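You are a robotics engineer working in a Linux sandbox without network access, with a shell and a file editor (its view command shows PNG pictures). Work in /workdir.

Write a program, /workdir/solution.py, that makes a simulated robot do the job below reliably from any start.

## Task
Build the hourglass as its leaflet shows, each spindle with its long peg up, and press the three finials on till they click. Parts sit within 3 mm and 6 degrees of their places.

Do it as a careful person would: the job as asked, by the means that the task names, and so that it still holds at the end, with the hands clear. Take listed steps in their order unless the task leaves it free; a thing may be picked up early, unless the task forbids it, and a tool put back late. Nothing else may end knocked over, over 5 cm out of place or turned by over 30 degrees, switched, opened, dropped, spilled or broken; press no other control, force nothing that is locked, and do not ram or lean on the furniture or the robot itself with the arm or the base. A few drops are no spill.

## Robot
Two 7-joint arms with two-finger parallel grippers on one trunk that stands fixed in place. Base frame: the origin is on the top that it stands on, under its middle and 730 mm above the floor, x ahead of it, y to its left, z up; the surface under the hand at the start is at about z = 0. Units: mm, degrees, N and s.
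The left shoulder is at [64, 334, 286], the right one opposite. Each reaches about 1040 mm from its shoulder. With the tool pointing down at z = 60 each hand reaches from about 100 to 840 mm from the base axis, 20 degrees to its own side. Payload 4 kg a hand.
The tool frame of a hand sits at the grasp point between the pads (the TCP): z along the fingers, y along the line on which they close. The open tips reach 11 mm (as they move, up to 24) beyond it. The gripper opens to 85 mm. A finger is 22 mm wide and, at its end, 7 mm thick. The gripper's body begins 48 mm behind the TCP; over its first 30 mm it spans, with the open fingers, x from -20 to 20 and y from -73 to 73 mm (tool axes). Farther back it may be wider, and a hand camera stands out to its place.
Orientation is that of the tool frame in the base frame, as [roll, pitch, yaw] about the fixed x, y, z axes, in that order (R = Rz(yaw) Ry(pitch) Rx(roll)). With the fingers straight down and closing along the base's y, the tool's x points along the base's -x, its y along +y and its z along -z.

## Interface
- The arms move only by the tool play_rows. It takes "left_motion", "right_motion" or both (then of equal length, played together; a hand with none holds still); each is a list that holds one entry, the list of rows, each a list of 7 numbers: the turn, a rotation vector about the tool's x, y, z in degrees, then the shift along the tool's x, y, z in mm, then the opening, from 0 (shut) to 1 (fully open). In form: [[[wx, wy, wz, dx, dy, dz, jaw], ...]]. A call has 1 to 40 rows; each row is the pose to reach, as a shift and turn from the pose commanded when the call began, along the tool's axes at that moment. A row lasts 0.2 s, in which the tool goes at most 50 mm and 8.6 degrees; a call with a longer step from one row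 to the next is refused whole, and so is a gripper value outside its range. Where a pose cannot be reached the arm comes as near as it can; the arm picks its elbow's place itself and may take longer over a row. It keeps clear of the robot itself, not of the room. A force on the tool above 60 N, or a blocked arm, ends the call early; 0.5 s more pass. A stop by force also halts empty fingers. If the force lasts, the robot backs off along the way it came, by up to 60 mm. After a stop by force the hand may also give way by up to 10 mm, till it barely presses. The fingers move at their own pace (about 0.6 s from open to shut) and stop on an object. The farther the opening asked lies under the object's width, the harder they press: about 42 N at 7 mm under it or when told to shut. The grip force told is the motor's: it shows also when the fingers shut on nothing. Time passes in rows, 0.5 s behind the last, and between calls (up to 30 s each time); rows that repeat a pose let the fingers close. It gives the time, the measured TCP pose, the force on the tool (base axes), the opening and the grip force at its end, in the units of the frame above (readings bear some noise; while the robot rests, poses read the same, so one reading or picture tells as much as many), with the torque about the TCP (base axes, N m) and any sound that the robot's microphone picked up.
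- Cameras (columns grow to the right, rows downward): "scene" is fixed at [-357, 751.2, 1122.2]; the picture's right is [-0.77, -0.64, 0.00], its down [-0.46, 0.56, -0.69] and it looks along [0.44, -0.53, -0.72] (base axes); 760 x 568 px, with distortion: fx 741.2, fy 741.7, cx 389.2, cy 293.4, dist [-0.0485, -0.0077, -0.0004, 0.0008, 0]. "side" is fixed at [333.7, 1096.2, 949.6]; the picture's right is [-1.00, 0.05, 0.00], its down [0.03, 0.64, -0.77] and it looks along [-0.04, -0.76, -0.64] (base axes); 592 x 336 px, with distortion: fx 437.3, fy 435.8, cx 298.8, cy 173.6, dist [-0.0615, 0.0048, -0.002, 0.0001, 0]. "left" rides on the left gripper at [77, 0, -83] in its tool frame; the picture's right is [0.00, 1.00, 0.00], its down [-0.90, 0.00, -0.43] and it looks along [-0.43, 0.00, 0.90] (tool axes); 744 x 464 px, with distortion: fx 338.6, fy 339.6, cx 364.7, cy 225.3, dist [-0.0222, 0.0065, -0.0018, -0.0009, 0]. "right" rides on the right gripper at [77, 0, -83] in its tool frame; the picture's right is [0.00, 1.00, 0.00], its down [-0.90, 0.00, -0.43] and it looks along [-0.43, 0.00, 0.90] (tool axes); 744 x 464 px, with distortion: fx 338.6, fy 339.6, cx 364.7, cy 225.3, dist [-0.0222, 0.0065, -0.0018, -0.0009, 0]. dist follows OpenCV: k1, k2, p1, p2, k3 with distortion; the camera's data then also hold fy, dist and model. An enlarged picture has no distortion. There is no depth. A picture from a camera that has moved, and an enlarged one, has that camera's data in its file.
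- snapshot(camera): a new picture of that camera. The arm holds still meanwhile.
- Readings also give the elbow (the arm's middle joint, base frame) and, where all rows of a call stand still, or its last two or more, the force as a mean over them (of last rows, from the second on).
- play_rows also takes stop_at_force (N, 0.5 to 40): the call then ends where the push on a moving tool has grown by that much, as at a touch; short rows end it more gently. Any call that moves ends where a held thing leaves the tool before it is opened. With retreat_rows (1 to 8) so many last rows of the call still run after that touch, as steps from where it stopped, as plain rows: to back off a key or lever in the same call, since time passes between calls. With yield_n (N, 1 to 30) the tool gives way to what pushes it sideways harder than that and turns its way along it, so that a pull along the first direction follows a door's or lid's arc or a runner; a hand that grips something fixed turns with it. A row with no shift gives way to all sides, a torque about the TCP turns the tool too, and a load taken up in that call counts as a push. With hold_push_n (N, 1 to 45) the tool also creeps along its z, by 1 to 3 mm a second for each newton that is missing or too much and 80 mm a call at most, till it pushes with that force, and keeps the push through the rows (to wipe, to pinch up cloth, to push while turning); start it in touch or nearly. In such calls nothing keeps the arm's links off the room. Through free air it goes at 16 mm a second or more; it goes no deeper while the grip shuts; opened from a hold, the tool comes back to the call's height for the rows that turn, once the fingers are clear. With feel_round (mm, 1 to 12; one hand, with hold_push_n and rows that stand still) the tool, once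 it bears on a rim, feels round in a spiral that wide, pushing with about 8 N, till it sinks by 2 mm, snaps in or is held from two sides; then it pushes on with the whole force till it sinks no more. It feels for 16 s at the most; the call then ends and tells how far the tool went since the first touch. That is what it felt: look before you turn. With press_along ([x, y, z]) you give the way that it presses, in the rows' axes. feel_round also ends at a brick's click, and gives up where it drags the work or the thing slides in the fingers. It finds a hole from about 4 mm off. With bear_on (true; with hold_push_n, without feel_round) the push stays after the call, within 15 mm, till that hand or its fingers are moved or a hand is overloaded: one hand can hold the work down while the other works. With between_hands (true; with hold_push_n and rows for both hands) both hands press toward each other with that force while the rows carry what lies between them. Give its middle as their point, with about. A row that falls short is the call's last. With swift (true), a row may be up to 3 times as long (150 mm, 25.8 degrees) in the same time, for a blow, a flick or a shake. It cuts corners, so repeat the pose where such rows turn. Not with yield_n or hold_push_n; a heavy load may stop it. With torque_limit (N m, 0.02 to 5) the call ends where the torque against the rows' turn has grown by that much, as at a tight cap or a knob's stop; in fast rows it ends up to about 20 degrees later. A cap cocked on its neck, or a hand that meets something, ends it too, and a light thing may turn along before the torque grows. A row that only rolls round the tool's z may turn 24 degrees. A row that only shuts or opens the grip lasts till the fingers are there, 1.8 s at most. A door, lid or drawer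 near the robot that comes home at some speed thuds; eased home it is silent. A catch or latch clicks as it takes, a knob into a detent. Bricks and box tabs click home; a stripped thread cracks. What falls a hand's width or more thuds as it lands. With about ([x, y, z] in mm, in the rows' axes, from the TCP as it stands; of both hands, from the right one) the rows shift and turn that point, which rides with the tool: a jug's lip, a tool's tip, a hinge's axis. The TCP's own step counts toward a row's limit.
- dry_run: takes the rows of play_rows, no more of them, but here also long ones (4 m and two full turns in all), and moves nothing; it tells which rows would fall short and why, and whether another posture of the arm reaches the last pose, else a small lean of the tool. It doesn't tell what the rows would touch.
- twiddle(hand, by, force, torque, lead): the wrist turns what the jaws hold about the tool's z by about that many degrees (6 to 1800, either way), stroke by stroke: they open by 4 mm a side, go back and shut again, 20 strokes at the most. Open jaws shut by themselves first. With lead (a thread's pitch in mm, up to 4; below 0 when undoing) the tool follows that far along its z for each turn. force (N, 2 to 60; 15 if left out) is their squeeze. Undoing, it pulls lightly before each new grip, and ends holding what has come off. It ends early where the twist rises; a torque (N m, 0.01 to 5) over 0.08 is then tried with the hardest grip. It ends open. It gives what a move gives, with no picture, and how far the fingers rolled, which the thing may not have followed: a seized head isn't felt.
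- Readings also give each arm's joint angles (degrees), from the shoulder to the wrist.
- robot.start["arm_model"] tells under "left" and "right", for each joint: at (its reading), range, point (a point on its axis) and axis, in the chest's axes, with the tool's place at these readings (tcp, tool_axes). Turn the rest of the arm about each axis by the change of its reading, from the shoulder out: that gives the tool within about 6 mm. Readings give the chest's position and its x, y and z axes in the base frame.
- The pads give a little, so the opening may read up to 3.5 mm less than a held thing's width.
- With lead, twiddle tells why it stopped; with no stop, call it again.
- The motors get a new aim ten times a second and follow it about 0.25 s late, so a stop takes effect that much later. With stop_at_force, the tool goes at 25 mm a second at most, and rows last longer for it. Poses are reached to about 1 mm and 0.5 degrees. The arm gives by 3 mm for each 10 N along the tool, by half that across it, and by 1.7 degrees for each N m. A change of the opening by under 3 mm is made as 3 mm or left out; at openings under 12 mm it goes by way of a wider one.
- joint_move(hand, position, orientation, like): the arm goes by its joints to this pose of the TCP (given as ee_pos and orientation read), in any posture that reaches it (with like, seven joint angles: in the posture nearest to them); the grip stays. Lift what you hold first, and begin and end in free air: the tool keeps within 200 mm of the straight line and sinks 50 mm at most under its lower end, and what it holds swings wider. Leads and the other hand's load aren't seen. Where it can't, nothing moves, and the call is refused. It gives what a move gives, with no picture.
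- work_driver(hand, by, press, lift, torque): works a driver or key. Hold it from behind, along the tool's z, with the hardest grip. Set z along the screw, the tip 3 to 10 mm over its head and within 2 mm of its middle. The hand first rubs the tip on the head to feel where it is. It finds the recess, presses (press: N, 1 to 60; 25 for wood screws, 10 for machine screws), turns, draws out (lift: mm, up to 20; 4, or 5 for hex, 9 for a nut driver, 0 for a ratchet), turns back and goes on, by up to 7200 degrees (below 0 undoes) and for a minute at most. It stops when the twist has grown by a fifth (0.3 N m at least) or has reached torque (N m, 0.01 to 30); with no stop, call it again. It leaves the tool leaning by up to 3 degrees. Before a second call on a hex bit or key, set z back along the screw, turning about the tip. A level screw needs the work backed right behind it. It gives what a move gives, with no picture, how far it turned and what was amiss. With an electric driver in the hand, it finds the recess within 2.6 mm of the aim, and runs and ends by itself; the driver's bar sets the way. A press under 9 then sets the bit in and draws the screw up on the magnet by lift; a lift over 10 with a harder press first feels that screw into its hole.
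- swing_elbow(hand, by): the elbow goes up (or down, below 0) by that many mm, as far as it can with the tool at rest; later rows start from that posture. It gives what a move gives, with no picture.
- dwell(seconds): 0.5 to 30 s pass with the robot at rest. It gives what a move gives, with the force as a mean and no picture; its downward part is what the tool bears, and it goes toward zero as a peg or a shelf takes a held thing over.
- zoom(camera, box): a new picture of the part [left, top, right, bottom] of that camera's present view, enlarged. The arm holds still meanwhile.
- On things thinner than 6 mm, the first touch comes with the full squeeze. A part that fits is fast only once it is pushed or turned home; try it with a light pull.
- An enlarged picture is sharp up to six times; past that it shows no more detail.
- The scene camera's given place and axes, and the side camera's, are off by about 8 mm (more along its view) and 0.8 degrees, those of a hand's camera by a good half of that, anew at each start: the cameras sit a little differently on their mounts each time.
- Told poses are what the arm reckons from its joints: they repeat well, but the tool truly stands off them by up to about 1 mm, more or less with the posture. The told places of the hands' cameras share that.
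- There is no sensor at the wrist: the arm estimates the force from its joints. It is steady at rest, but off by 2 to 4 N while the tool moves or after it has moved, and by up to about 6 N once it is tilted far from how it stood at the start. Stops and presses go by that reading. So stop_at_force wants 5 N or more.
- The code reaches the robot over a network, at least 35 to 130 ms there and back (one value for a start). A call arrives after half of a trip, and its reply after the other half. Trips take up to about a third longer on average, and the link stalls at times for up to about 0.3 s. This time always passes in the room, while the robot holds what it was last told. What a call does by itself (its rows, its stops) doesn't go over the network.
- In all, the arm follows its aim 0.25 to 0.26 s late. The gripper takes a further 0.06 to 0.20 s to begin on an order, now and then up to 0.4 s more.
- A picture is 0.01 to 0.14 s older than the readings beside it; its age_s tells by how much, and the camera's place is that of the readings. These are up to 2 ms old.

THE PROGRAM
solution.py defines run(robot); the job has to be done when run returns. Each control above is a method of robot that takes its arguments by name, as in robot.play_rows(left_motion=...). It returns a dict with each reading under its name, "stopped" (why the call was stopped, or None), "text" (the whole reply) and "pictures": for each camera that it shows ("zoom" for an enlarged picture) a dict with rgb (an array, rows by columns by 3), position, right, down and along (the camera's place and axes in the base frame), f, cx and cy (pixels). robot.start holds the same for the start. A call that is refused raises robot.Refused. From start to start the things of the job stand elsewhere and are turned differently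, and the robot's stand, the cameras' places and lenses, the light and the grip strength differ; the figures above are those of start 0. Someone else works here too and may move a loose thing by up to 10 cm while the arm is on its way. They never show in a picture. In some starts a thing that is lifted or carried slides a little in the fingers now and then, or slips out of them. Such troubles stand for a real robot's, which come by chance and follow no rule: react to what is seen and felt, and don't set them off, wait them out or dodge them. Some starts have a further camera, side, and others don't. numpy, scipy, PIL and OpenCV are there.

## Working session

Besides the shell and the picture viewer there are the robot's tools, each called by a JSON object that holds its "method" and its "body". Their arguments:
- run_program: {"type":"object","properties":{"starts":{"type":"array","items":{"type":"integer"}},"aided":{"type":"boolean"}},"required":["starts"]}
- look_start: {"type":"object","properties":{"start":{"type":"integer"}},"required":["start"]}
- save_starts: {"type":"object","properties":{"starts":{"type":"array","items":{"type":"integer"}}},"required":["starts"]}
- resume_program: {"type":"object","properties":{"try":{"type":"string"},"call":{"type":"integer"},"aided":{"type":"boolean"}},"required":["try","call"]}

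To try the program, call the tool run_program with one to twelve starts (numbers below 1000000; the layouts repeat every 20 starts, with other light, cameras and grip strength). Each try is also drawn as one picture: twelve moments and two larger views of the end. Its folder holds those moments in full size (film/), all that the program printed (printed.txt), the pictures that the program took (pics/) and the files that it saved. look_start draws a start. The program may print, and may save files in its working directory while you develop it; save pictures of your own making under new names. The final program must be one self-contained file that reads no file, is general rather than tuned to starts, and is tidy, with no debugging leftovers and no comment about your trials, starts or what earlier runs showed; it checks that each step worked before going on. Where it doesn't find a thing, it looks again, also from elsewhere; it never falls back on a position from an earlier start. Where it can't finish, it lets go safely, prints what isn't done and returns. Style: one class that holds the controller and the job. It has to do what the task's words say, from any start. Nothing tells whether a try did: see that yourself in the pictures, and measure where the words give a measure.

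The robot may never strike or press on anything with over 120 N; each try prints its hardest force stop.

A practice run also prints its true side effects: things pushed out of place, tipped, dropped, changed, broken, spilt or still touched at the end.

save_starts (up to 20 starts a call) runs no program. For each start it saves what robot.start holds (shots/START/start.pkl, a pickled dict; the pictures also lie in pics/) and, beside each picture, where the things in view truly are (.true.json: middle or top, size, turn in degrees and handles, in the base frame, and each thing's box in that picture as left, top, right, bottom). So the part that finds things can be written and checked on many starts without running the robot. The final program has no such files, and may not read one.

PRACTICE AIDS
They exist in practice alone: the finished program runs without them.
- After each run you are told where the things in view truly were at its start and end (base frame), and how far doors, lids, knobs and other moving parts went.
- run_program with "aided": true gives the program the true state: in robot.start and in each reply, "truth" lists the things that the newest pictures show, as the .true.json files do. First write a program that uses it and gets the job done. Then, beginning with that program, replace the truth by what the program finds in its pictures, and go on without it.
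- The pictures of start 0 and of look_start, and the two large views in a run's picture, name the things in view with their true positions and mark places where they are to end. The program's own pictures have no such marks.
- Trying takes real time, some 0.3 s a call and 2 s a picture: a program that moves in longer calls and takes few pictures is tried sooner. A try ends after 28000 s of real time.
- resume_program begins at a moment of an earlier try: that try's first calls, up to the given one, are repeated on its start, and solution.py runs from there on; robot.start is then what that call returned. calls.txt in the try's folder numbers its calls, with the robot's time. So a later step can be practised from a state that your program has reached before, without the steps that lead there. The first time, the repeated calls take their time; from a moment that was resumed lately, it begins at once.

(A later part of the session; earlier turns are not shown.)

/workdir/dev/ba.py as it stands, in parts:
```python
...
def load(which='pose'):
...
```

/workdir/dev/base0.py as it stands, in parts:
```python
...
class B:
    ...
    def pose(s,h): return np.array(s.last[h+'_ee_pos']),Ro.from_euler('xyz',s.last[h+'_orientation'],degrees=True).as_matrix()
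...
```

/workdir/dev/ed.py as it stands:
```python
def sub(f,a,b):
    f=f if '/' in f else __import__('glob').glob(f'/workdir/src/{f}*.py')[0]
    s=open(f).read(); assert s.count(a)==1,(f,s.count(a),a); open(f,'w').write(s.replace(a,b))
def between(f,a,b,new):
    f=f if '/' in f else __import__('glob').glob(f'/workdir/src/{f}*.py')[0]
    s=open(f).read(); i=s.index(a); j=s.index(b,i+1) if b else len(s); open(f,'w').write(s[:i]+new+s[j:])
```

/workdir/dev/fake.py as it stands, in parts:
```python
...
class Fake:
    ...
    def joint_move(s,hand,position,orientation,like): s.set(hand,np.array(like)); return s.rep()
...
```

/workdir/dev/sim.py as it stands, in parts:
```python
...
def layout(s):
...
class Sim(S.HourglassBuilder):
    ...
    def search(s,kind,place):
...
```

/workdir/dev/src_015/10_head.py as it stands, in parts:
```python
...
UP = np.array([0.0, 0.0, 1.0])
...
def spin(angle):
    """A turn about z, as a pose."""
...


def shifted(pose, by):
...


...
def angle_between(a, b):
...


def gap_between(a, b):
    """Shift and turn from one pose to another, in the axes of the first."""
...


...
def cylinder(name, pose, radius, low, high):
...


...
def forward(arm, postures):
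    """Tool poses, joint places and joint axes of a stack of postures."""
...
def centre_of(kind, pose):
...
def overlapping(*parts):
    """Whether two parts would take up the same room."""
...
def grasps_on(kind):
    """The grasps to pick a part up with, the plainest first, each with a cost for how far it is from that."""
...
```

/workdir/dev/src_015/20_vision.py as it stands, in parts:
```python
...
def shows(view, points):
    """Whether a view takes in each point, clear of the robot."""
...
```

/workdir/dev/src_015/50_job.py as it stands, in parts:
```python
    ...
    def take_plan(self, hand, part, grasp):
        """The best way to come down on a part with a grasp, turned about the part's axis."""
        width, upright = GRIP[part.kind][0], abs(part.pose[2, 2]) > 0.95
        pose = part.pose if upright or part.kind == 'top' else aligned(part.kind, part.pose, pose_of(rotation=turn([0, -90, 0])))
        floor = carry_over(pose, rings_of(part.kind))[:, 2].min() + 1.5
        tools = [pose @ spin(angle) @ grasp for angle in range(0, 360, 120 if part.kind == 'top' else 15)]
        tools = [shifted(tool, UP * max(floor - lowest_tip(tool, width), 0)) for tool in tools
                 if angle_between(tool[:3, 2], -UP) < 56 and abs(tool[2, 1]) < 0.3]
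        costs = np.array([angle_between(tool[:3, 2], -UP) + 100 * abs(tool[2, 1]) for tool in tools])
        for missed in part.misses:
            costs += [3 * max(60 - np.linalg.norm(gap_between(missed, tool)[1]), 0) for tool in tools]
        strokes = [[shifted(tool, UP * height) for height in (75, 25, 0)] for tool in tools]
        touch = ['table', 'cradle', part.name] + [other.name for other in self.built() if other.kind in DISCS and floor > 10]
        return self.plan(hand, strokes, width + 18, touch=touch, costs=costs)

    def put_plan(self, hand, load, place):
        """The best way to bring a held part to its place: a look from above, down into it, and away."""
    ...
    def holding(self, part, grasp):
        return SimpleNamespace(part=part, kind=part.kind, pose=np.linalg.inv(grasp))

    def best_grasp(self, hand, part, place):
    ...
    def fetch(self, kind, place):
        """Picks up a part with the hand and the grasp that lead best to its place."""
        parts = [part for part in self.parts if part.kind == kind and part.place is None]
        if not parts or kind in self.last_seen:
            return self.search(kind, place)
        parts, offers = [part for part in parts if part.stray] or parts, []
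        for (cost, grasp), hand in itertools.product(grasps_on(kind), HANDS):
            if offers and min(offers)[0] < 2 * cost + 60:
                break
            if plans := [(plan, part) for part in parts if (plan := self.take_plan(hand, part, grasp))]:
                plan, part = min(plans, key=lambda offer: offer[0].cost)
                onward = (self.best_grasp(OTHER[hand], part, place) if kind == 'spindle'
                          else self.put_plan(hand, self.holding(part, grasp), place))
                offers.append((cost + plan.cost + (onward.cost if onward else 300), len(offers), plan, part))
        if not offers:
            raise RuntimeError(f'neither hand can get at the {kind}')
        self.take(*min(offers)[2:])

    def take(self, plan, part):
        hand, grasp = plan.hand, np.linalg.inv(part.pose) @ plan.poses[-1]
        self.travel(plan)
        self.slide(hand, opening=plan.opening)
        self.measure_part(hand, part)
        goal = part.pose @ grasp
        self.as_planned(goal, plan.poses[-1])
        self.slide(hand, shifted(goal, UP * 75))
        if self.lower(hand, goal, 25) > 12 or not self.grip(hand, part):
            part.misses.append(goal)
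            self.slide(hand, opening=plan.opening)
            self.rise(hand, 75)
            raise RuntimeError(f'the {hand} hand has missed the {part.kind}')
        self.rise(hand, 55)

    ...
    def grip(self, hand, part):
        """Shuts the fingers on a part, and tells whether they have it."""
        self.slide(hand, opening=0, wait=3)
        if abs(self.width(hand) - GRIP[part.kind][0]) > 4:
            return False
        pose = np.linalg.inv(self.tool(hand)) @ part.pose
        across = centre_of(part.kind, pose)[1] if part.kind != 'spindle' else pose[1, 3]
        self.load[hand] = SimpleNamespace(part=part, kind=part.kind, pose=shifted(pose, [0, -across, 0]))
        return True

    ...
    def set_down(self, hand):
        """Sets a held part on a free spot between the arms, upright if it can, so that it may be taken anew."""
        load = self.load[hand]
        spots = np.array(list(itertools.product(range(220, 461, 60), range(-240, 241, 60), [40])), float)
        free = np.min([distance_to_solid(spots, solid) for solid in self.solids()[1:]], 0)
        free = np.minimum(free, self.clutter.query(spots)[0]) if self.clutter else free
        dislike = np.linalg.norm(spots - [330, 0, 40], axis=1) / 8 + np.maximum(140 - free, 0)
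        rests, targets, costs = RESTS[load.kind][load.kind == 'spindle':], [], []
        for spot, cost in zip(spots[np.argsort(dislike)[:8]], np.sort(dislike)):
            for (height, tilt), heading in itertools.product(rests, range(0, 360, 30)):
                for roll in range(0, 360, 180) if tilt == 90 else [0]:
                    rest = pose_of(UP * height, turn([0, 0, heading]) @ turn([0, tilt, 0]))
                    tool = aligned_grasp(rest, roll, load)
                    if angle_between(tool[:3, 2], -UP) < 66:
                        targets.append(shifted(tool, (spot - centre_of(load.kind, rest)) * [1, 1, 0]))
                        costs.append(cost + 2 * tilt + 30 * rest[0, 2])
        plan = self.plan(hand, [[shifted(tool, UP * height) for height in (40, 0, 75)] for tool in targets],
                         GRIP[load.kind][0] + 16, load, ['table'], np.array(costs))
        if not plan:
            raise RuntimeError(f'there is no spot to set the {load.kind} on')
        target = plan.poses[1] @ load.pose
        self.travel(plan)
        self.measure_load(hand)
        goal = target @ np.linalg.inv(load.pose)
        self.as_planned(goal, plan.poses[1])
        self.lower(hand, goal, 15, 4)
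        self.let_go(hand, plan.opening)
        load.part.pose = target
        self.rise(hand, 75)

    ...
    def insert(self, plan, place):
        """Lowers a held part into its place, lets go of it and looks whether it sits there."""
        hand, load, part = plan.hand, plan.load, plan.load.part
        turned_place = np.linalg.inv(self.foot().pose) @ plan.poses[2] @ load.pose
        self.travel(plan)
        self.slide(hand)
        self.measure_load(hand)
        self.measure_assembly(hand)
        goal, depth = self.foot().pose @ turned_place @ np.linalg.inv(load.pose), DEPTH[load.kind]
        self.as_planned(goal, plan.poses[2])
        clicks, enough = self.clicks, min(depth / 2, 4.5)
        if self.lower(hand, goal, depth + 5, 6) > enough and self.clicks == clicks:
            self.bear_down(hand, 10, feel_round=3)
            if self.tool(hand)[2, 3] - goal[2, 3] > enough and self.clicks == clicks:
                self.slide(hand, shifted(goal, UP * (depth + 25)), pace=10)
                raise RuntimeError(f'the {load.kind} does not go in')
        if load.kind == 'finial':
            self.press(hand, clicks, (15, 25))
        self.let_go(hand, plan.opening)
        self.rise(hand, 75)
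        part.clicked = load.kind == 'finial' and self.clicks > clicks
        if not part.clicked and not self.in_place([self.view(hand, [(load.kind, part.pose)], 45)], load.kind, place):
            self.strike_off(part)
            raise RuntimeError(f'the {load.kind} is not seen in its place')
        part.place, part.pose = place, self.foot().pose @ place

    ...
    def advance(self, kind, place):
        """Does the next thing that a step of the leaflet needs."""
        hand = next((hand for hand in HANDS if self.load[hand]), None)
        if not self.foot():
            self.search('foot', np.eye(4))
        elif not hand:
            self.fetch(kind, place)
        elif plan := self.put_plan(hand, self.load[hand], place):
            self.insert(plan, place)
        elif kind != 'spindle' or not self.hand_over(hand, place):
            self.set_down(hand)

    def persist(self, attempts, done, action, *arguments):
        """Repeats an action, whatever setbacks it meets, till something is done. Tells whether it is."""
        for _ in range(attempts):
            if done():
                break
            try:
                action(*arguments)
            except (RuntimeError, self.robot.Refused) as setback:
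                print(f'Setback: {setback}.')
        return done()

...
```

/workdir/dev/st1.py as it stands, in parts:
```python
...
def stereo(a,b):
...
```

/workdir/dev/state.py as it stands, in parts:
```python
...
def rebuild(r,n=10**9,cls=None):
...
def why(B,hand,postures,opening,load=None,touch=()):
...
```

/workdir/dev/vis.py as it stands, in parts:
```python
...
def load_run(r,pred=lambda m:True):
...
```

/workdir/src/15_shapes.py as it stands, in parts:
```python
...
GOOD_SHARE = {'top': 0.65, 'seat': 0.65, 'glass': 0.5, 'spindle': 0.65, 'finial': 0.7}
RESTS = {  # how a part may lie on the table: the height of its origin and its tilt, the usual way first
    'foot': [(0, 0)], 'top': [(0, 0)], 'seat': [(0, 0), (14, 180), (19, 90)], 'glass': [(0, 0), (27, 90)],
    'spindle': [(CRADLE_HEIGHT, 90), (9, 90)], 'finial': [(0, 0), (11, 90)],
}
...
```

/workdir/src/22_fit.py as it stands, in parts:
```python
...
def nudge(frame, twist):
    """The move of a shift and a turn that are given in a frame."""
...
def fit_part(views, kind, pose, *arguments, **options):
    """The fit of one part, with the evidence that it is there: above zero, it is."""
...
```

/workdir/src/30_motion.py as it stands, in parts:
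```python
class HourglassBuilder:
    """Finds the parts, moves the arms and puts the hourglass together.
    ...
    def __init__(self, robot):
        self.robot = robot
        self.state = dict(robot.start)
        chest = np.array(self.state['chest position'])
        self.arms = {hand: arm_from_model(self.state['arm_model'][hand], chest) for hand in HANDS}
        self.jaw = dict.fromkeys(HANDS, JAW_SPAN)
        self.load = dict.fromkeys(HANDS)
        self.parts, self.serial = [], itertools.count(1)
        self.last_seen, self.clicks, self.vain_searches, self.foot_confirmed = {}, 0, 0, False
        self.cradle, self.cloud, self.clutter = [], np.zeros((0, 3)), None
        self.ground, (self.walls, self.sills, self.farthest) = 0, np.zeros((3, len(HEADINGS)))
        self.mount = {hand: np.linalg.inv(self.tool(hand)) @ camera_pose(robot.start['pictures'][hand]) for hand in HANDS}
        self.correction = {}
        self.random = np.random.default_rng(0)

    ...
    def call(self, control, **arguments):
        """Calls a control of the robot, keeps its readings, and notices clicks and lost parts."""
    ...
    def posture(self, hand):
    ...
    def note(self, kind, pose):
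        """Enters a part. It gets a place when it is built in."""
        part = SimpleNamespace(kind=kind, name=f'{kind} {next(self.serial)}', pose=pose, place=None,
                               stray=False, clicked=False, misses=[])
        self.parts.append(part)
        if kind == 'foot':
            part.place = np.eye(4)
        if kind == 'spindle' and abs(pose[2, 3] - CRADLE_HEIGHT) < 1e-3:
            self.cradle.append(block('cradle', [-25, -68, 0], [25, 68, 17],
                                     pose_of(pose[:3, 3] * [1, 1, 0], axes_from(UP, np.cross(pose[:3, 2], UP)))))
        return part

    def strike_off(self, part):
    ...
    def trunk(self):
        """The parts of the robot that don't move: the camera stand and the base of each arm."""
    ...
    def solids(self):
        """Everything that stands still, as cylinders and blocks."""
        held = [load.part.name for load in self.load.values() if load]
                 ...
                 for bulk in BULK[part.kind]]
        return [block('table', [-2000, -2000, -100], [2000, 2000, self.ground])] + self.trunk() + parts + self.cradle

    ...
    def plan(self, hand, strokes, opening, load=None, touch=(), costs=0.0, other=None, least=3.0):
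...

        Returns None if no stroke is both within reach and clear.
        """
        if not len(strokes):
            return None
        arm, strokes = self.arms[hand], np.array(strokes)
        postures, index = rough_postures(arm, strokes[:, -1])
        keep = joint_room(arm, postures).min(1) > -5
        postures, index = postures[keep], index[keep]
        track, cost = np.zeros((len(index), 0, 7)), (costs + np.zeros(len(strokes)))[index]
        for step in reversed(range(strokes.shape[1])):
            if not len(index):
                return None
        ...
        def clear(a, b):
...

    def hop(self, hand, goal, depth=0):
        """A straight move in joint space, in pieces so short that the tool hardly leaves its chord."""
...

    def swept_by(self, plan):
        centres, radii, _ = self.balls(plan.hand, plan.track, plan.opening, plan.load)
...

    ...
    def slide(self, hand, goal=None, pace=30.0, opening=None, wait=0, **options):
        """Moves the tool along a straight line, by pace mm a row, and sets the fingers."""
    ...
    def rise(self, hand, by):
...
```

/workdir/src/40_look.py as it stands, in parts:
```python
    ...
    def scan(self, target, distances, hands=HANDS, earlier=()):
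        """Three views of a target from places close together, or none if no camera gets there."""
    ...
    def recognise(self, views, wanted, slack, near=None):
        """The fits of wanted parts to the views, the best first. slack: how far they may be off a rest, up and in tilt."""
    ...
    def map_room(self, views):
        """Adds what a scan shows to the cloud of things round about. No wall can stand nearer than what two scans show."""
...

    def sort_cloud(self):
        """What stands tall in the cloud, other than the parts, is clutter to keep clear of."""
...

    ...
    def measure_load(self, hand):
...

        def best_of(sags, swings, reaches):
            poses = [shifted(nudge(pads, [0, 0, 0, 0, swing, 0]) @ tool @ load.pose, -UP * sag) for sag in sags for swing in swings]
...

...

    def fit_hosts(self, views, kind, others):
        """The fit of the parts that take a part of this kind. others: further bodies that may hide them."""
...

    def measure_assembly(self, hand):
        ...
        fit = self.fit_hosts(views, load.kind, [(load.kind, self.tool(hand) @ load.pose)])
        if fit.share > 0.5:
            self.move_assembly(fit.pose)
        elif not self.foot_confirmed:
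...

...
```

```bash
cd /workdir; cat /tmp/bash_jobs.1000/a017e6544514/stdout | head -30; cat /tmp/bash_jobs.1000/a017e6544514/stderr; grep -A45 'glass has slipped' runs/015_start29/log.txt | grep -v '^  #' | cut -c1-150
```

```text
5 ok 68s 
0 ok 87s 
1 ok 84s 
2 ok 78s 
3 ok 59s 
6 FAIL finial 265s neither hand can get at the finial x20
4 ok 65s 
7 ok 92s 
10 ok 70s 
8 ok 66s 
11 ok 140s 
12 ok 75s 
Traceback (most recent call last):
  File "/workdir/dev/sim.py", line 88, in <module>
    with contextlib.redirect_stdout(io.StringIO()): B.build(); u=B.undone(); B.finish()
                                                    ~~~~~~~^^
  File "/workdir/solution.py", line 1545, in build
    self.survey()
    ~~~~~~~~~~~^^
  File "/workdir/dev/sim.py", line 20, in survey
    d=pickle.load(open(RUN.get(s.lay),'rb')); s.fence_in(); s.ground=0; s.walls,s.sills,s.cloud=d['walls'],d['sills'],d['cloud']
                  ~~~~^^^^^^^^^^^^^^^^^^^^^
TypeError: expected str, bytes or os.PathLike object, not NoneType
15 ok 137s 
16 ok 99s 
17 ok 86s 
18 ok 62s 
19 ok 72s 

real	17m44.390s
user	27m16.606s
sys	0m6.143s
Setback: the glass has slipped out of the right hand.
> fetch glass
> search glass
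> park left
> park right
   HOSTS glass share 0.00 n 0 moved [-0.   -0.   -0.79] 0.0 off [ 0.4 -1.7  0. ] yaw -1.1 tilt 0.0/0
   PLACED glass False share 0.00 n 0 tilt 0.0 off [130.4 501.3  22. ] tilt 0.0/0
   noted glass 21 [ 110.54 -801.71   72.  ] off [-0.5 -0.7  0. ] tilt 0.0/0
> fetch glass
> take right glass 21
   PART glass shares 0.58 0.58 moved [-0.35  1.49  0.  ] off [-0.8  0.8  0. ] tilt 0.0/0
   lowered, left [ 0.53 -0.33  0.46]
> insert right
   LOAD glass share 0.69 best 0.69 n 601 moved [ 0.19 -0.6  -0.78] 0.3 off [0.8 0.5 0.4] tilt 0.4/0
   HOSTS glass share 0.77 n 572 moved [-0.22  0.98 -0.28] 0.7 off [ 0.2 -0.8  0.5] yaw -0.4 tilt 0.0/0
   lowered, left [-0.03 -0.04 -0.56]
   HOSTS glass share 0.66 n 391 moved [ 0.56 -0.22  0.02] 0.4 off [ 0.8 -1.   0.5] yaw -0.1 tilt 0.0/0
   PLACED glass True share 0.63 n 621 tilt 0.4 off [1.6 0.  0.8] tilt 0.4/0
> fetch spindle
> take left spindle 11
```

```bash
cd /workdir; cat > /tmp/a.py <<'E'
import sys; sys.path[:0]=['.','dev']
from state import *
B=rebuild('015_start26'); kind='finial'
part=[p for p in B.parts if p.place is None and p.kind==kind][-1]
cl=B.clearance
for hand in S.HANDS:
    rec=[]
    def spy(h,P,o,l,touch=(),other=None):
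        g=cl(h,P,o,l,touch,other); gg=g.reshape(-1,3)
        for i in np.argsort(-gg.min(1))[:2]:
            T=S.forward(B.arms[h],P[3*i+2])[0][0]
            rec.append((round(gg[i].min(),1),T[:3,2].round(2),T[:3,0].round(2),[w[:2] for w in why(B,h,P[3*i:3*i+3],o,l,touch)]))
        return g
    B.clearance=spy
    for c,g in S.grasps_on(kind): B.take_plan(hand,part,g)
    for r in sorted(rec,key=lambda x:-x[0])[:3]: print(hand,*r)
E
python /tmp/a.py
```

```text
left 6.6 [ 0.01  0.72 -0.69] [0.01 0.69 0.72] [[(7, 'left', 35), (8, 'top 8', 23)], [(7, 'left', 35), (28, 'top 8', 18)], [(7, 'left', 35), (15, 'finial 13', 28)]]
left 6.6 [ 0.01  0.72 -0.69] [0.01 0.69 0.72] [[(7, 'left', 35), (8, 'top 8', 23)], [(7, 'left', 35), (28, 'top 8', 18)], [(7, 'left', 35), (15, 'finial 13', 28)]]
left 6.6 [ 0.01  0.72 -0.69] [0.01 0.69 0.72] [[(7, 'left', 35), (8, 'top 8', 23)], [(7, 'left', 35), (28, 'top 8', 18)], [(7, 'left', 35), (15, 'finial 13', 28)]]
right 6.6 [ 0.01  0.72 -0.69] [0.01 0.69 0.72] [[(7, 'left', 35), (8, 'top 8', 23)], [(7, 'left', 35), (28, 'top 8', 18)], [(7, 'left', 35), (15, 'finial 13', 25)]]
right 6.6 [ 0.01  0.72 -0.69] [0.01 0.69 0.72] [[(7, 'left', 35), (8, 'top 8', 23)], [(7, 'left', 35), (28, 'top 8', 18)], [(7, 'left', 35), (15, 'finial 13', 28)]]
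right 6.6 [ 0.01  0.72 -0.69] [0.01 0.69 0.72] [[(7, 'left', 35), (8, 'top 8', 23)], [(7, 'left', 35), (28, 'top 8', 18)], [(7, 'left', 35), (15, 'finial 13', 25)]]
```

View /workdir/runs/015_start26/film.png

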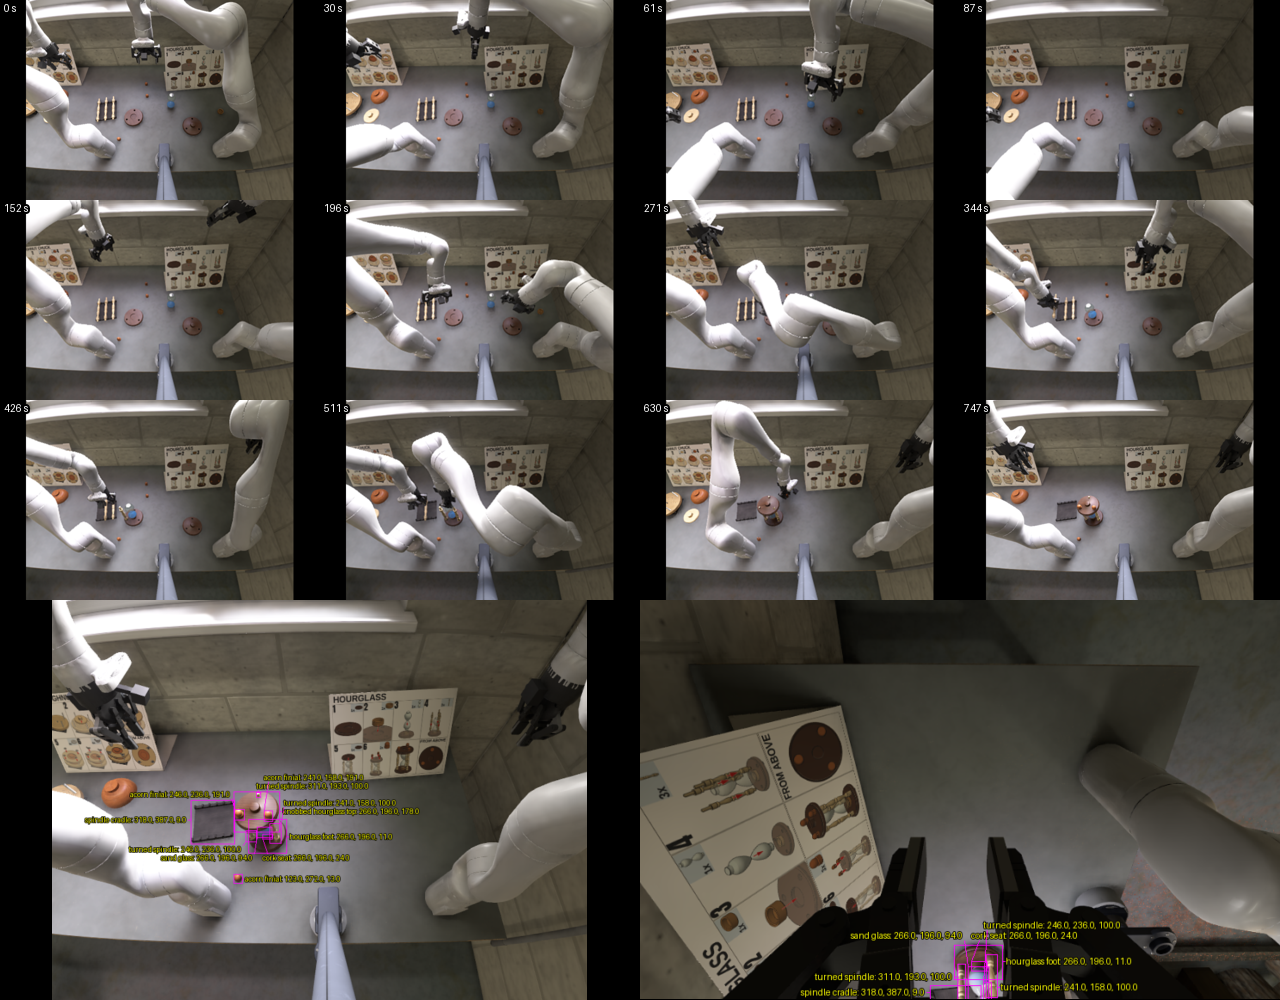

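```bash
cd /workdir; cat > dev/t19.py <<'E'
# what the search would take for a part in the survey scans
import sys; sys.path[:0]=['.','dev']
from sim import *
for r in sys.argv[1:]:
    s=int(r.split('start')[1])%20; meta=pickle.load(open(r+'/meta.pkl','rb')); k=next((i for i,m in enumerate(meta) if m['tag']!=''),len(meta))
    V=load_run(r,lambda m:m['n']<=meta[k-1]['n']); B=S.HourglassBuilder(Fake(S,s)); T=layout(s)
    D=pickle.load(open(r+'/stereo.pkl','rb')); it=iter(D); S.stereo_points=lambda *a:next(it)['old']
    scans=[V[i:i+3] for i in range(0,len(V)-2,3)]
    for vs in scans: B.map_room(vs)
    for k,p in T: B.note(k,p)
    B.sort_cloud(); out=[]
    for vs in scans:
        wanted={k:[(f+h,t) for f in (0,22,186 if k=='top' else 178) for h,t in S.RESTS[k]] for k in S.RESTS if k!='foot'}
        for kind in wanted:
            for f in B.recognise(vs,{kind:wanted[kind]},(4,6)):
                c=S.centre_of(kind,f.pose); d,k2,q=min(((np.linalg.norm(c-S.centre_of(k2,q)),k2,q) for k2,q in T),key=lambda x:x[0])
                out.append(dict(run=r,kind=kind,share=f.share,count=f.count,ev=f.evidence,c=c,d=d,near=k2,tilt=S.angle_between(f.pose[:3,2],S.UP),cl=B.clutter.query(c)[0],ov=any(S.overlapping(f,p) for p in B.parts),n=vs[0].m['n'],pose=f.pose))
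    pickle.dump(out,open(r+'/search.pkl','wb'))
E
export OMP_NUM_THREADS=1; time (ls -d runs/015_start{21,24,26,27,29,30,35,37} | timeout 570 xargs -P2 -n4 python dev/t19.py)
```

```text
real	9m30.017s
user	0m0.009s
sys	0m0.005s
```

```bash
cd /workdir; pkill -f t19.py; ls runs/*/search.pkl; cat > /tmp/a.py <<'E'
import pickle,glob,numpy as np
np.set_printoptions(precision=2,suppress=True,linewidth=170)
R=[x for f in glob.glob('runs/*/search.pkl') for x in pickle.load(open(f,'rb'))]
for k in('seat','glass','spindle','top','finial'):
    t=[x for x in R if x['kind']==k and x['near']==k and x['d']<16]
    print(k,len(t),'true share',np.quantile([x['share'] for x in t],[0,.1,.25,.5,.9]),'count',np.quantile([x['count'] for x in t],[0,.5,1]))
    f=[x for x in R if x['kind']==k and not(x['near']==k and x['d']<16) and not x['ov']]
    for x in sorted(f,key=lambda x:-x['share'])[:7]: print('    ',len(f),x['run'][9:],x['n'],f"{x['share']:.2f} n {x['count']} tilt {x['tilt']:.0f} cl {x['cl']:.0f} near {x['near']} {x['d']:.0f}",x['c'].round())
E
python /tmp/a.py
```

```text
ls: cannot access 'runs/*/search.pkl': No such file or directory
Traceback (most recent call last):
  File "/tmp/a.py", line 6, in <module>
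    print(k,len(t),'true share',np.quantile([x['share'] for x in t],[0,.1,.25,.5,.9]),'count',np.quantile([x['count'] for x in t],[0,.5,1]))
                                ~~~~~~~~~~~^^^^^^^^^^^^^^^^^^^^^^^^^^^^^^^^^^^^^^^^^^
IndexError: index -1 is out of bounds for axis 0 with size 0
```

```bash
cd /workdir; sed -i "s/^    pickle.dump(out,open(r+'\/search.pkl','wb'))/            pickle.dump(out,open(r+'\/search.pkl','wb')); print(r,kind,len(out),round(time.process_time()),flush=True)/" dev/t19.py; export OMP_NUM_THREADS=1; nohup python dev/t19.py runs/015_start{27,21,24} > /tmp/s1.log 2>&1 & 
cd /workdir; export OMP_NUM_THREADS=1; nohup python dev/t19.py runs/015_start{29,26,35} > /tmp/s2.log 2>&1 &
sleep 240; cat /tmp/s1.log; uptime; free -m
```

```text
runs/015_start27 top 4 11
runs/015_start27 seat 9 25
runs/015_start27 glass 9 27
runs/015_start27 spindle 28 48
runs/015_start27 finial 57 74
runs/015_start27 top 61 77
runs/015_start27 seat 74 86
runs/015_start27 glass 74 87
runs/015_start27 spindle 78 92
runs/015_start27 finial 87 118
runs/015_start27 top 92 123
runs/015_start27 seat 99 135
runs/015_start27 glass 99 171
runs/015_start27 spindle 117 194
runs/015_start27 finial 128 225
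runs/015_start27 top 130 226
 16:20:47 up  6:52,  0 users,  load average: 2.20, 1.75, 1.50
               total        used        free      shared  buff/cache   available
Mem:            3984         824        3025          13         359        3159
Swap:              0           0           0
```

```bash
cd /workdir; python - <<'E'
import sys; sys.path.insert(0,'/workdir/dev')
from ed import *
sub('30','''        self.last_seen, self.clicks, self.vain_searches, self.foot_confirmed = {}, 0, 0, False
        self.cradle, self.cloud, self.clutter = [], np.zeros((0, 3)), None
''','''        self.last_seen, self.clicks, self.setbacks, self.vain_searches, self.foot_confirmed = {}, 0, 0, 0, False
        self.cradle, self.bumps, self.cloud, self.clutter = [], [], np.zeros((0, 3)), None
''')
sub('30','''        part = SimpleNamespace(kind=kind, name=f'{kind} {next(self.serial)}', pose=pose, place=None,
                               stray=False, clicked=False, misses=[])
''','''        part = SimpleNamespace(kind=kind, name=f'{kind} {next(self.serial)}', pose=pose, place=None, stray=False, clicked=False)
''')
sub('30',"+ self.trunk() + parts + self.cradle","+ self.trunk() + parts + self.cradle + self.bumps")
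sub('30','''        Returns None if no stroke is both within reach and clear.
''','''        Returns None if no stroke is both within reach and clear. After setbacks it tries other and tighter ones.
''')
sub('30','''        arm, strokes = self.arms[hand], np.array(strokes)
''','''        arm, strokes, daring = self.arms[hand], np.array(strokes), min(self.setbacks, 6)
        least, costs = least - daring, costs + self.random.uniform(0, 15 * daring, len(strokes))
''')
sub('30',"(costs + np.zeros(len(strokes)))[index]","costs[index]")
between('30','    def hop(','    def swept_by(','''    def joint_move(self, hand, posture):
        tool = forward(self.arms[hand], posture)[0][0]
        angles = Rotation.from_matrix(tool[:3, :3]).as_euler('xyz', degrees=True)
        return self.call('joint_move', hand=hand, position=tool[:3, 3].tolist(), orientation=angles.tolist(),
                         like=posture.tolist())

    def hop(self, hand, goal, depth=0):
        """A straight move in joint space, in pieces so short that the tool hardly leaves its chord."""
        start = self.posture(hand)
        places = forward(self.arms[hand], np.linspace(start, goal, 11))[0][:, :3, 3]
        bulge = np.linalg.norm(places - np.linspace(places[0], places[-1], 11), axis=1).max()
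        if depth > 3 or (bulge < 90 and places[:, 2].min() > places[[0, -1], 2].min() - 30):
            with contextlib.suppress(self.robot.Refused):
                if self.joint_move(hand, goal)['stopped']:
                    self.back_off(hand, start)
                return
            if depth > 2:
                raise RuntimeError(f'the {hand} arm refuses its way')
        self.hop(hand, (start + goal) / 2, depth + 1)
        self.hop(hand, goal, depth + 1)

    def back_off(self, hand, posture):
        """Takes a blocked arm back the way it came. What it met high up is a fixture, to keep clear of."""
        if self.tool(hand)[2, 3] > 300:
            self.bumps.append(cylinder('bump', self.tool(hand), 60, -130, 20))
        with contextlib.suppress(self.robot.Refused):
            self.joint_move(hand, posture)
        raise RuntimeError(f'the {hand} arm was blocked')

''')
# looking
sub('40','''    def sort_cloud(self):''','''    def review(self, target):
        """Looks afresh at the clutter round a place."""
        if views := self.scan(target, (330, 400, 470)):
            near = np.linalg.norm((self.cloud - target)[:, :2], axis=1) < 150
            self.cloud = self.cloud[~(near & np.all([shows(view, self.cloud) for view in views], 0))]
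            self.map_room(views)

    def sort_cloud(self):''')
between('40','        def best_of(sags','    def fit_hosts(','''        def best_of(poses, reaches):
            fits = (fit_part(views, load.kind, pose, slack, reach=reach, frame=pads) for pose in poses for reach in reaches)
            return max(fits, key=lambda fit: fit.evidence)

        def slid(sags, swings):
            return [shifted(nudge(pads, [0, 0, 0, 0, swing, 0]) @ tool @ load.pose, -UP * sag) for sag in sags for swing in swings]

        fit = best_of(slid([0], (0, 5, -5)), (1.2, 3))
        if fit.share < GOOD_SHARE[load.kind]:
            other = best_of(slid((0, -5, 5, 10, 18), (0, 10, -10, 20, -20, 32, -32, 45, -45)), [3])
            fit = other if other.share > fit.share + 0.03 else fit
        if load.kind == 'top':
            for angles in (range(-18, 19, 3), (0, 1, -1)):
                fit = best_of([fit.pose @ spin(angle) for angle in angles], [2])
        if fit.evidence > 0:
            load.pose = np.linalg.inv(tool) @ fit.pose

''')
sub('40',"        if fit.share > 0.5:\n            self.move_assembly","        if fit.share > 0.42:\n            self.move_assembly")
# handling
sub('50','''        tools = [pose @ spin(angle) @ grasp for angle in range(0, 360, 120 if part.kind == 'top' else 15)]
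''','''        angles = range(0, 360, 120) if part.kind == 'top' else range(5 * self.setbacks % 15, 360, 15)
        tools = [pose @ spin(angle) @ grasp for angle in angles]
''')
sub('50','''        for missed in part.misses:
            costs += [3 * max(60 - np.linalg.norm(gap_between(missed, tool)[1]), 0) for tool in tools]
''','')
sub('50',"            part.misses.append(goal)\n","")
sub('50','''            self.rise(hand, 75)
            raise RuntimeError(f'the {hand} hand has missed the {part.kind}')''','''            self.rise(hand, 75)
            self.strike_off(part)
            raise RuntimeError(f'the {hand} hand has missed the {part.kind}')''')
sub('50','''        if not offers:
            raise''','''        if not offers:
            if self.setbacks % 4 == 3:
                self.review(centre_of(kind, parts[0].pose))
            raise''')
sub('50','''        return SimpleNamespace(part=part, kind=part.kind, pose=np.linalg.inv(grasp))
''','''        return SimpleNamespace(part=part, kind=part.kind, pose=np.linalg.inv(grasp), balks=0)
''')
sub('50',"SimpleNamespace(part=part, kind=part.kind, pose=shifted(pose, [0, -across, 0]))","self.holding(part, np.linalg.inv(shifted(pose, [0, -across, 0])))")
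sub('50','''                self.slide(hand, shifted(goal, UP * (depth + 25)), pace=10)
''','''                load.balks += 1
                self.slide(hand, shifted(goal, UP * (depth + 25)), pace=10)
''')
sub('50',"elif plan := self.put_plan(hand, self.load[hand], place):","elif self.load[hand].balks < 3 and (plan := self.put_plan(hand, self.load[hand], place)):")
sub('50',"rests, targets, costs = RESTS[load.kind][load.kind == 'spindle':], [], []","rests, targets, costs = [(9, 90), (20, 80)] if load.kind == 'spindle' else RESTS[load.kind], [], []")
sub('50',"if tilt == 90 else [0]:","if 0 < tilt < 180 else [0]:")
sub('50',"if angle_between(tool[:3, 2], -UP) < 66:","if angle_between(tool[:3, 2], -UP) < (82 if load.kind == 'spindle' else 66):")
sub('50',"costs.append(cost + 2 * tilt + 30 * rest[0, 2])","costs.append(cost + 2 * tilt + 20 * height * (load.kind == 'spindle') + 30 * rest[0, 2])")
sub('50','''        for _ in range(attempts):
            if done():''','''        self.setbacks = 0
        for _ in range(attempts):
            if done():''')
sub('50',"                print(f'Setback: {setback}.')\n","                self.setbacks += 1\n                print(f'Setback: {setback}.')\n")
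E
cat > /tmp/a.py <<'E'
import pickle,glob,numpy as np
np.set_printoptions(precision=2,suppress=True,linewidth=170)
R=[x for f in glob.glob('runs/*/search.pkl') for x in pickle.load(open(f,'rb'))]
for k in('seat','glass','spindle','top','finial'):
    t=[x for x in R if x['kind']==k and x['near']==k and x['d']<16]
    print(k,len(t),'true share',np.quantile([x['share'] for x in t],[0,.1,.25,.5,.9]),'count',np.quantile([x['count'] for x in t],[0,.5,1]))
    f=[x for x in R if x['kind']==k and not(x['near']==k and x['d']<16) and not x['ov']]
    for x in sorted(f,key=lambda x:-x['share'])[:7]: print('    ',len(f),x['run'][9:],x['n'],f"{x['share']:.2f} n {x['count']} tilt {x['tilt']:.0f} cl {x['cl']:.0f} near {x['near']} {x['d']:.0f}",x['c'].round())
E
sleep 400; python /tmp/a.py; tail -n1 /tmp/s?.log
```

```text
seat 38 true share [0.57 0.59 0.64 0.7  0.83] count [ 256.   453.5 1007. ]
     85 start27 29 0.85 n 301 tilt 172 cl 122 near seat 21 [ 527. -116.   27.]
     85 start27 8 0.84 n 427 tilt 162 cl 113 near seat 23 [ 520. -123.   29.]
     85 start29 14 0.84 n 428 tilt 157 cl 216 near seat 19 [ 149. -459.   26.]
     85 start27 29 0.84 n 251 tilt 98 cl 128 near seat 32 [ 527. -108.   37.]
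     85 start29 77 0.84 n 449 tilt 176 cl 222 near seat 18 [ 143. -462.   23.]
     85 start27 57 0.83 n 373 tilt 179 cl 128 near seat 17 [ 524. -109.   23.]
     85 start21 7 0.82 n 422 tilt 165 cl 132 near seat 20 [421. -43.  25.]
glass 10 true share [0.4  0.49 0.54 0.61 0.72] count [ 878. 1570. 2025.]
     21 start27 78 0.53 n 1177 tilt 93 cl 304 near glass 61 [ 172. -311.   27.]
     21 start27 78 0.50 n 1197 tilt 93 cl 324 near glass 61 [ 153. -324.   27.]
     21 start29 63 0.49 n 606 tilt 82 cl 153 near glass 59 [ 113. -843.   27.]
     21 start27 78 0.49 n 1204 tilt 92 cl 280 near glass 63 [ 195. -307.   27.]
     21 start27 57 0.44 n 1160 tilt 77 cl 274 near glass 62 [ 202. -309.   27.]
     21 start27 50 0.42 n 1495 tilt 88 cl 285 near glass 61 [ 196. -392.   29.]
     21 start29 56 0.42 n 1965 tilt 88 cl 176 near glass 67 [  90. -843.   23.]
spindle 187 true share [0.5  0.54 0.66 0.74 0.84] count [1090. 2003. 2110.]
     80 start29 14 0.85 n 1459 tilt 90 cl 260 near spindle 19 [ 320. -181.   38.]
     80 start29 14 0.85 n 1609 tilt 90 cl 275 near spindle 21 [ 323. -134.   38.]
     80 start29 7 0.84 n 2067 tilt 90 cl 268 near spindle 24 [ 305. -115.   38.]
     80 start29 7 0.84 n 2075 tilt 90 cl 228 near spindle 24 [306. -67.  38.]
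     80 start29 21 0.84 n 1916 tilt 89 cl 220 near spindle 19 [329. -73.  39.]
     80 start29 7 0.84 n 2068 tilt 90 cl 282 near spindle 24 [ 303. -163.   38.]
     80 start29 21 0.84 n 1920 tilt 89 cl 263 near spindle 19 [ 326. -122.   39.]
top 13 true share [0.58 0.7  0.73 0.75 0.81] count [ 961. 1726. 1871.]
     31 start29 77 0.83 n 1868 tilt 2 cl 267 near top 18 [  75. -595.   25.]
     31 start27 57 0.79 n 1726 tilt 1 cl 187 near top 17 [406. -60.  24.]
     31 start29 98 0.79 n 1556 tilt 1 cl 269 near top 19 [  72. -597.   25.]
     31 start27 8 0.77 n 1793 tilt 1 cl 183 near top 20 [401. -66.  27.]
     31 start29 70 0.77 n 1801 tilt 1 cl 265 near top 17 [  78. -592.   25.]
     31 start29 49 0.76 n 1792 tilt 1 cl 198 near foot 20 [ 239. -304.   30.]
     31 start27 29 0.76 n 1406 tilt 1 cl 185 near top 20 [406. -61.  27.]
finial 109 true share [0.52 0.58 0.65 0.71 0.84] count [264. 458. 559.]
     78 start29 49 0.89 n 387 tilt 14 cl 192 near finial 20 [281.  14.  31.]
     78 start29 7 0.89 n 446 tilt 7 cl 202 near finial 22 [263.  25.  29.]
     78 start27 85 0.87 n 451 tilt 17 cl 275 near finial 22 [265. 287.  34.]
     78 start29 49 0.86 n 422 tilt 11 cl 474 near finial 20 [  13. -130.   32.]
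     78 start29 21 0.86 n 416 tilt 9 cl 183 near finial 21 [288.  20.  30.]
     78 start27 94 0.86 n 418 tilt 10 cl 311 near finial 21 [ 188. -124.   33.]
     78 start27 94 0.83 n 415 tilt 9 cl 364 near finial 21 [ 129. -132.   33.]
==> /tmp/s1.log <==
runs/015_start21 spindle 28 664

==> /tmp/s2.log <==
runs/015_start26 seat 50 674
```

```bash
cd /workdir; sed -i "s/not(x\['near'\]==k and x\['d'\]<16) and not x\['ov'\]/not(x['near']==k and x['d']<75) and not x['ov']/" /tmp/a.py; python /tmp/a.py
```

```text
seat 44 true share [0.57 0.6  0.63 0.69 0.83] count [ 256.  453. 1007.]
     36 start21 14 0.82 n 422 tilt 168 cl 7 near finial 292 [ 633. -235.  184.]
     36 start27 15 0.69 n 453 tilt 166 cl 5 near seat 349 [ 569. -415.  180.]
     36 start21 14 0.67 n 918 tilt 10 cl 8 near finial 294 [ 635. -234.  185.]
     36 start29 49 0.66 n 261 tilt 93 cl 5 near finial 352 [541. 166. 197.]
     36 start29 77 0.65 n 452 tilt 165 cl 4 near glass 367 [ 421. -638.  184.]
     36 start29 21 0.65 n 453 tilt 86 cl 6 near finial 482 [542. 381. 195.]
     36 start29 21 0.62 n 924 tilt 92 cl 7 near finial 481 [543. 379. 196.]
glass 11 true share [0.4  0.49 0.55 0.61 0.72] count [ 878. 1618. 2025.]
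     8 start29 84 0.41 n 1190 tilt 92 cl 7 near finial 538 [563. 436. 206.]
     8 start29 77 0.40 n 1663 tilt 4 cl 5 near finial 359 [ 495. -570.  248.]
     8 start29 84 0.40 n 999 tilt 92 cl 9 near finial 517 [543. 422. 205.]
     8 start29 84 0.40 n 952 tilt 87 cl 14 near finial 494 [532. 401. 202.]
     8 start29 77 0.40 n 2077 tilt 90 cl 47 near finial 363 [ 531. -596.  204.]
     8 start29 77 0.39 n 2024 tilt 90 cl 9 near finial 306 [ 453. -547.  205.]
     8 start29 84 0.39 n 1385 tilt 1 cl 11 near finial 533 [581. 391. 248.]
spindle 196 true share [0.5  0.54 0.66 0.74 0.84] count [1090.  2010.5 2110. ]
top 13 true share [0.58 0.7  0.73 0.75 0.81] count [ 961. 1726. 1871.]
     18 start29 49 0.76 n 1792 tilt 1 cl 198 near foot 20 [ 239. -304.   30.]
     18 start29 21 0.76 n 1746 tilt 2 cl 199 near foot 19 [ 248. -295.   29.]
     18 start29 84 0.74 n 1728 tilt 2 cl 197 near foot 20 [ 249. -295.   29.]
     18 start27 94 0.72 n 1765 tilt 1 cl 168 near foot 19 [ 306. -226.   30.]
     18 start27 43 0.72 n 1526 tilt 2 cl 173 near foot 18 [ 303. -222.   27.]
     18 start27 22 0.72 n 1731 tilt 4 cl 167 near foot 20 [ 308. -229.   31.]
     18 start26 8 0.71 n 1486 tilt 3 cl 295 near foot 18 [271. 197.  28.]
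finial 117 true share [0.52 0.58 0.65 0.72 0.84] count [264. 458. 559.]
     40 start27 29 0.74 n 267 tilt 69 cl 126 near seat 30 [ 523. -109.   36.]
     40 start27 29 0.71 n 303 tilt 72 cl 128 near seat 29 [ 529. -109.   34.]
     40 start27 29 0.71 n 266 tilt 128 cl 121 near seat 27 [ 522. -115.   34.]
     40 start27 29 0.68 n 224 tilt 69 cl 127 near seat 30 [ 523. -108.   36.]
     40 start27 29 0.67 n 226 tilt 114 cl 125 near seat 30 [ 528. -112.   35.]
     40 start27 29 0.66 n 277 tilt 65 cl 128 near seat 31 [ 529. -109.   36.]
     40 start27 29 0.65 n 216 tilt 104 cl 123 near seat 26 [ 528. -114.   32.]
```

```bash
cd /workdir && pkill -f t19.py; ls src dev runs | head -120; wc -l src/*.py; cat dev/build.sh
```

```text
dev:
S_.py
ba.py
ba2.py
ba3.py
base0.py
build.sh
cl.py
col.py
coll1.py
coll2.py
dt1.py
ed.py
fake.py
geo.py
harness.py
job0.py
job1.py
kin.py
lay.py
m1.py
m2.py
m3.py
mont.py
pf1.py
scans.py
show.py
sim.py
sol_013.py
src_015
st1.py
st2.py
st3.py
state.py
summ.py
t1.py
t10.py
t11.py
t12.py
t13.py
t14.py
t15.py
t16.py
t17.py
t18.py
t19.py
t2.py
t3.py
t4.py
t5.py
t6.py
t7.py
t8.py
t9.py
t_kin.py
vis.py

runs:
002_start9
003_start0
004_start13
005_start13
006_start13
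007_start13
008_start13
008_start17
008_start18
009_start10
009_start11
009_start12
009_start14
009_start15
009_start16
009_start2
009_start3
009_start5
009_start6
009_start8
009_start9
010_start10
010_start12
010_start16
010_start2
010_start9
011_start0
012_start1
012_start11
012_start13
012_start14
012_start4
012_start8
013_start0
013_start11
013_start2
013_start3
013_start5
013_start8
014_start0
014_start11
014_start2
014_start3
014_start5
014_start8
015_start21
015_start24
015_start26
015_start27
015_start29
015_start30
015_start32
015_start35
015_start36
015_start37
015_start38
015_start39

src:
10_head.py
15_shapes.py
20_vision.py
  297 src/10_head.py
  112 src/15_shapes.py
  164 src/20_vision.py
  105 src/22_fit.py
  316 src/30_motion.py
  314 src/40_look.py
  280 src/50_job.py
   10 src/90_run.py
 1598 total
#!/bin/bash
cd /workdir; cat src/[1-8]*.py "$@" > solution.py
```

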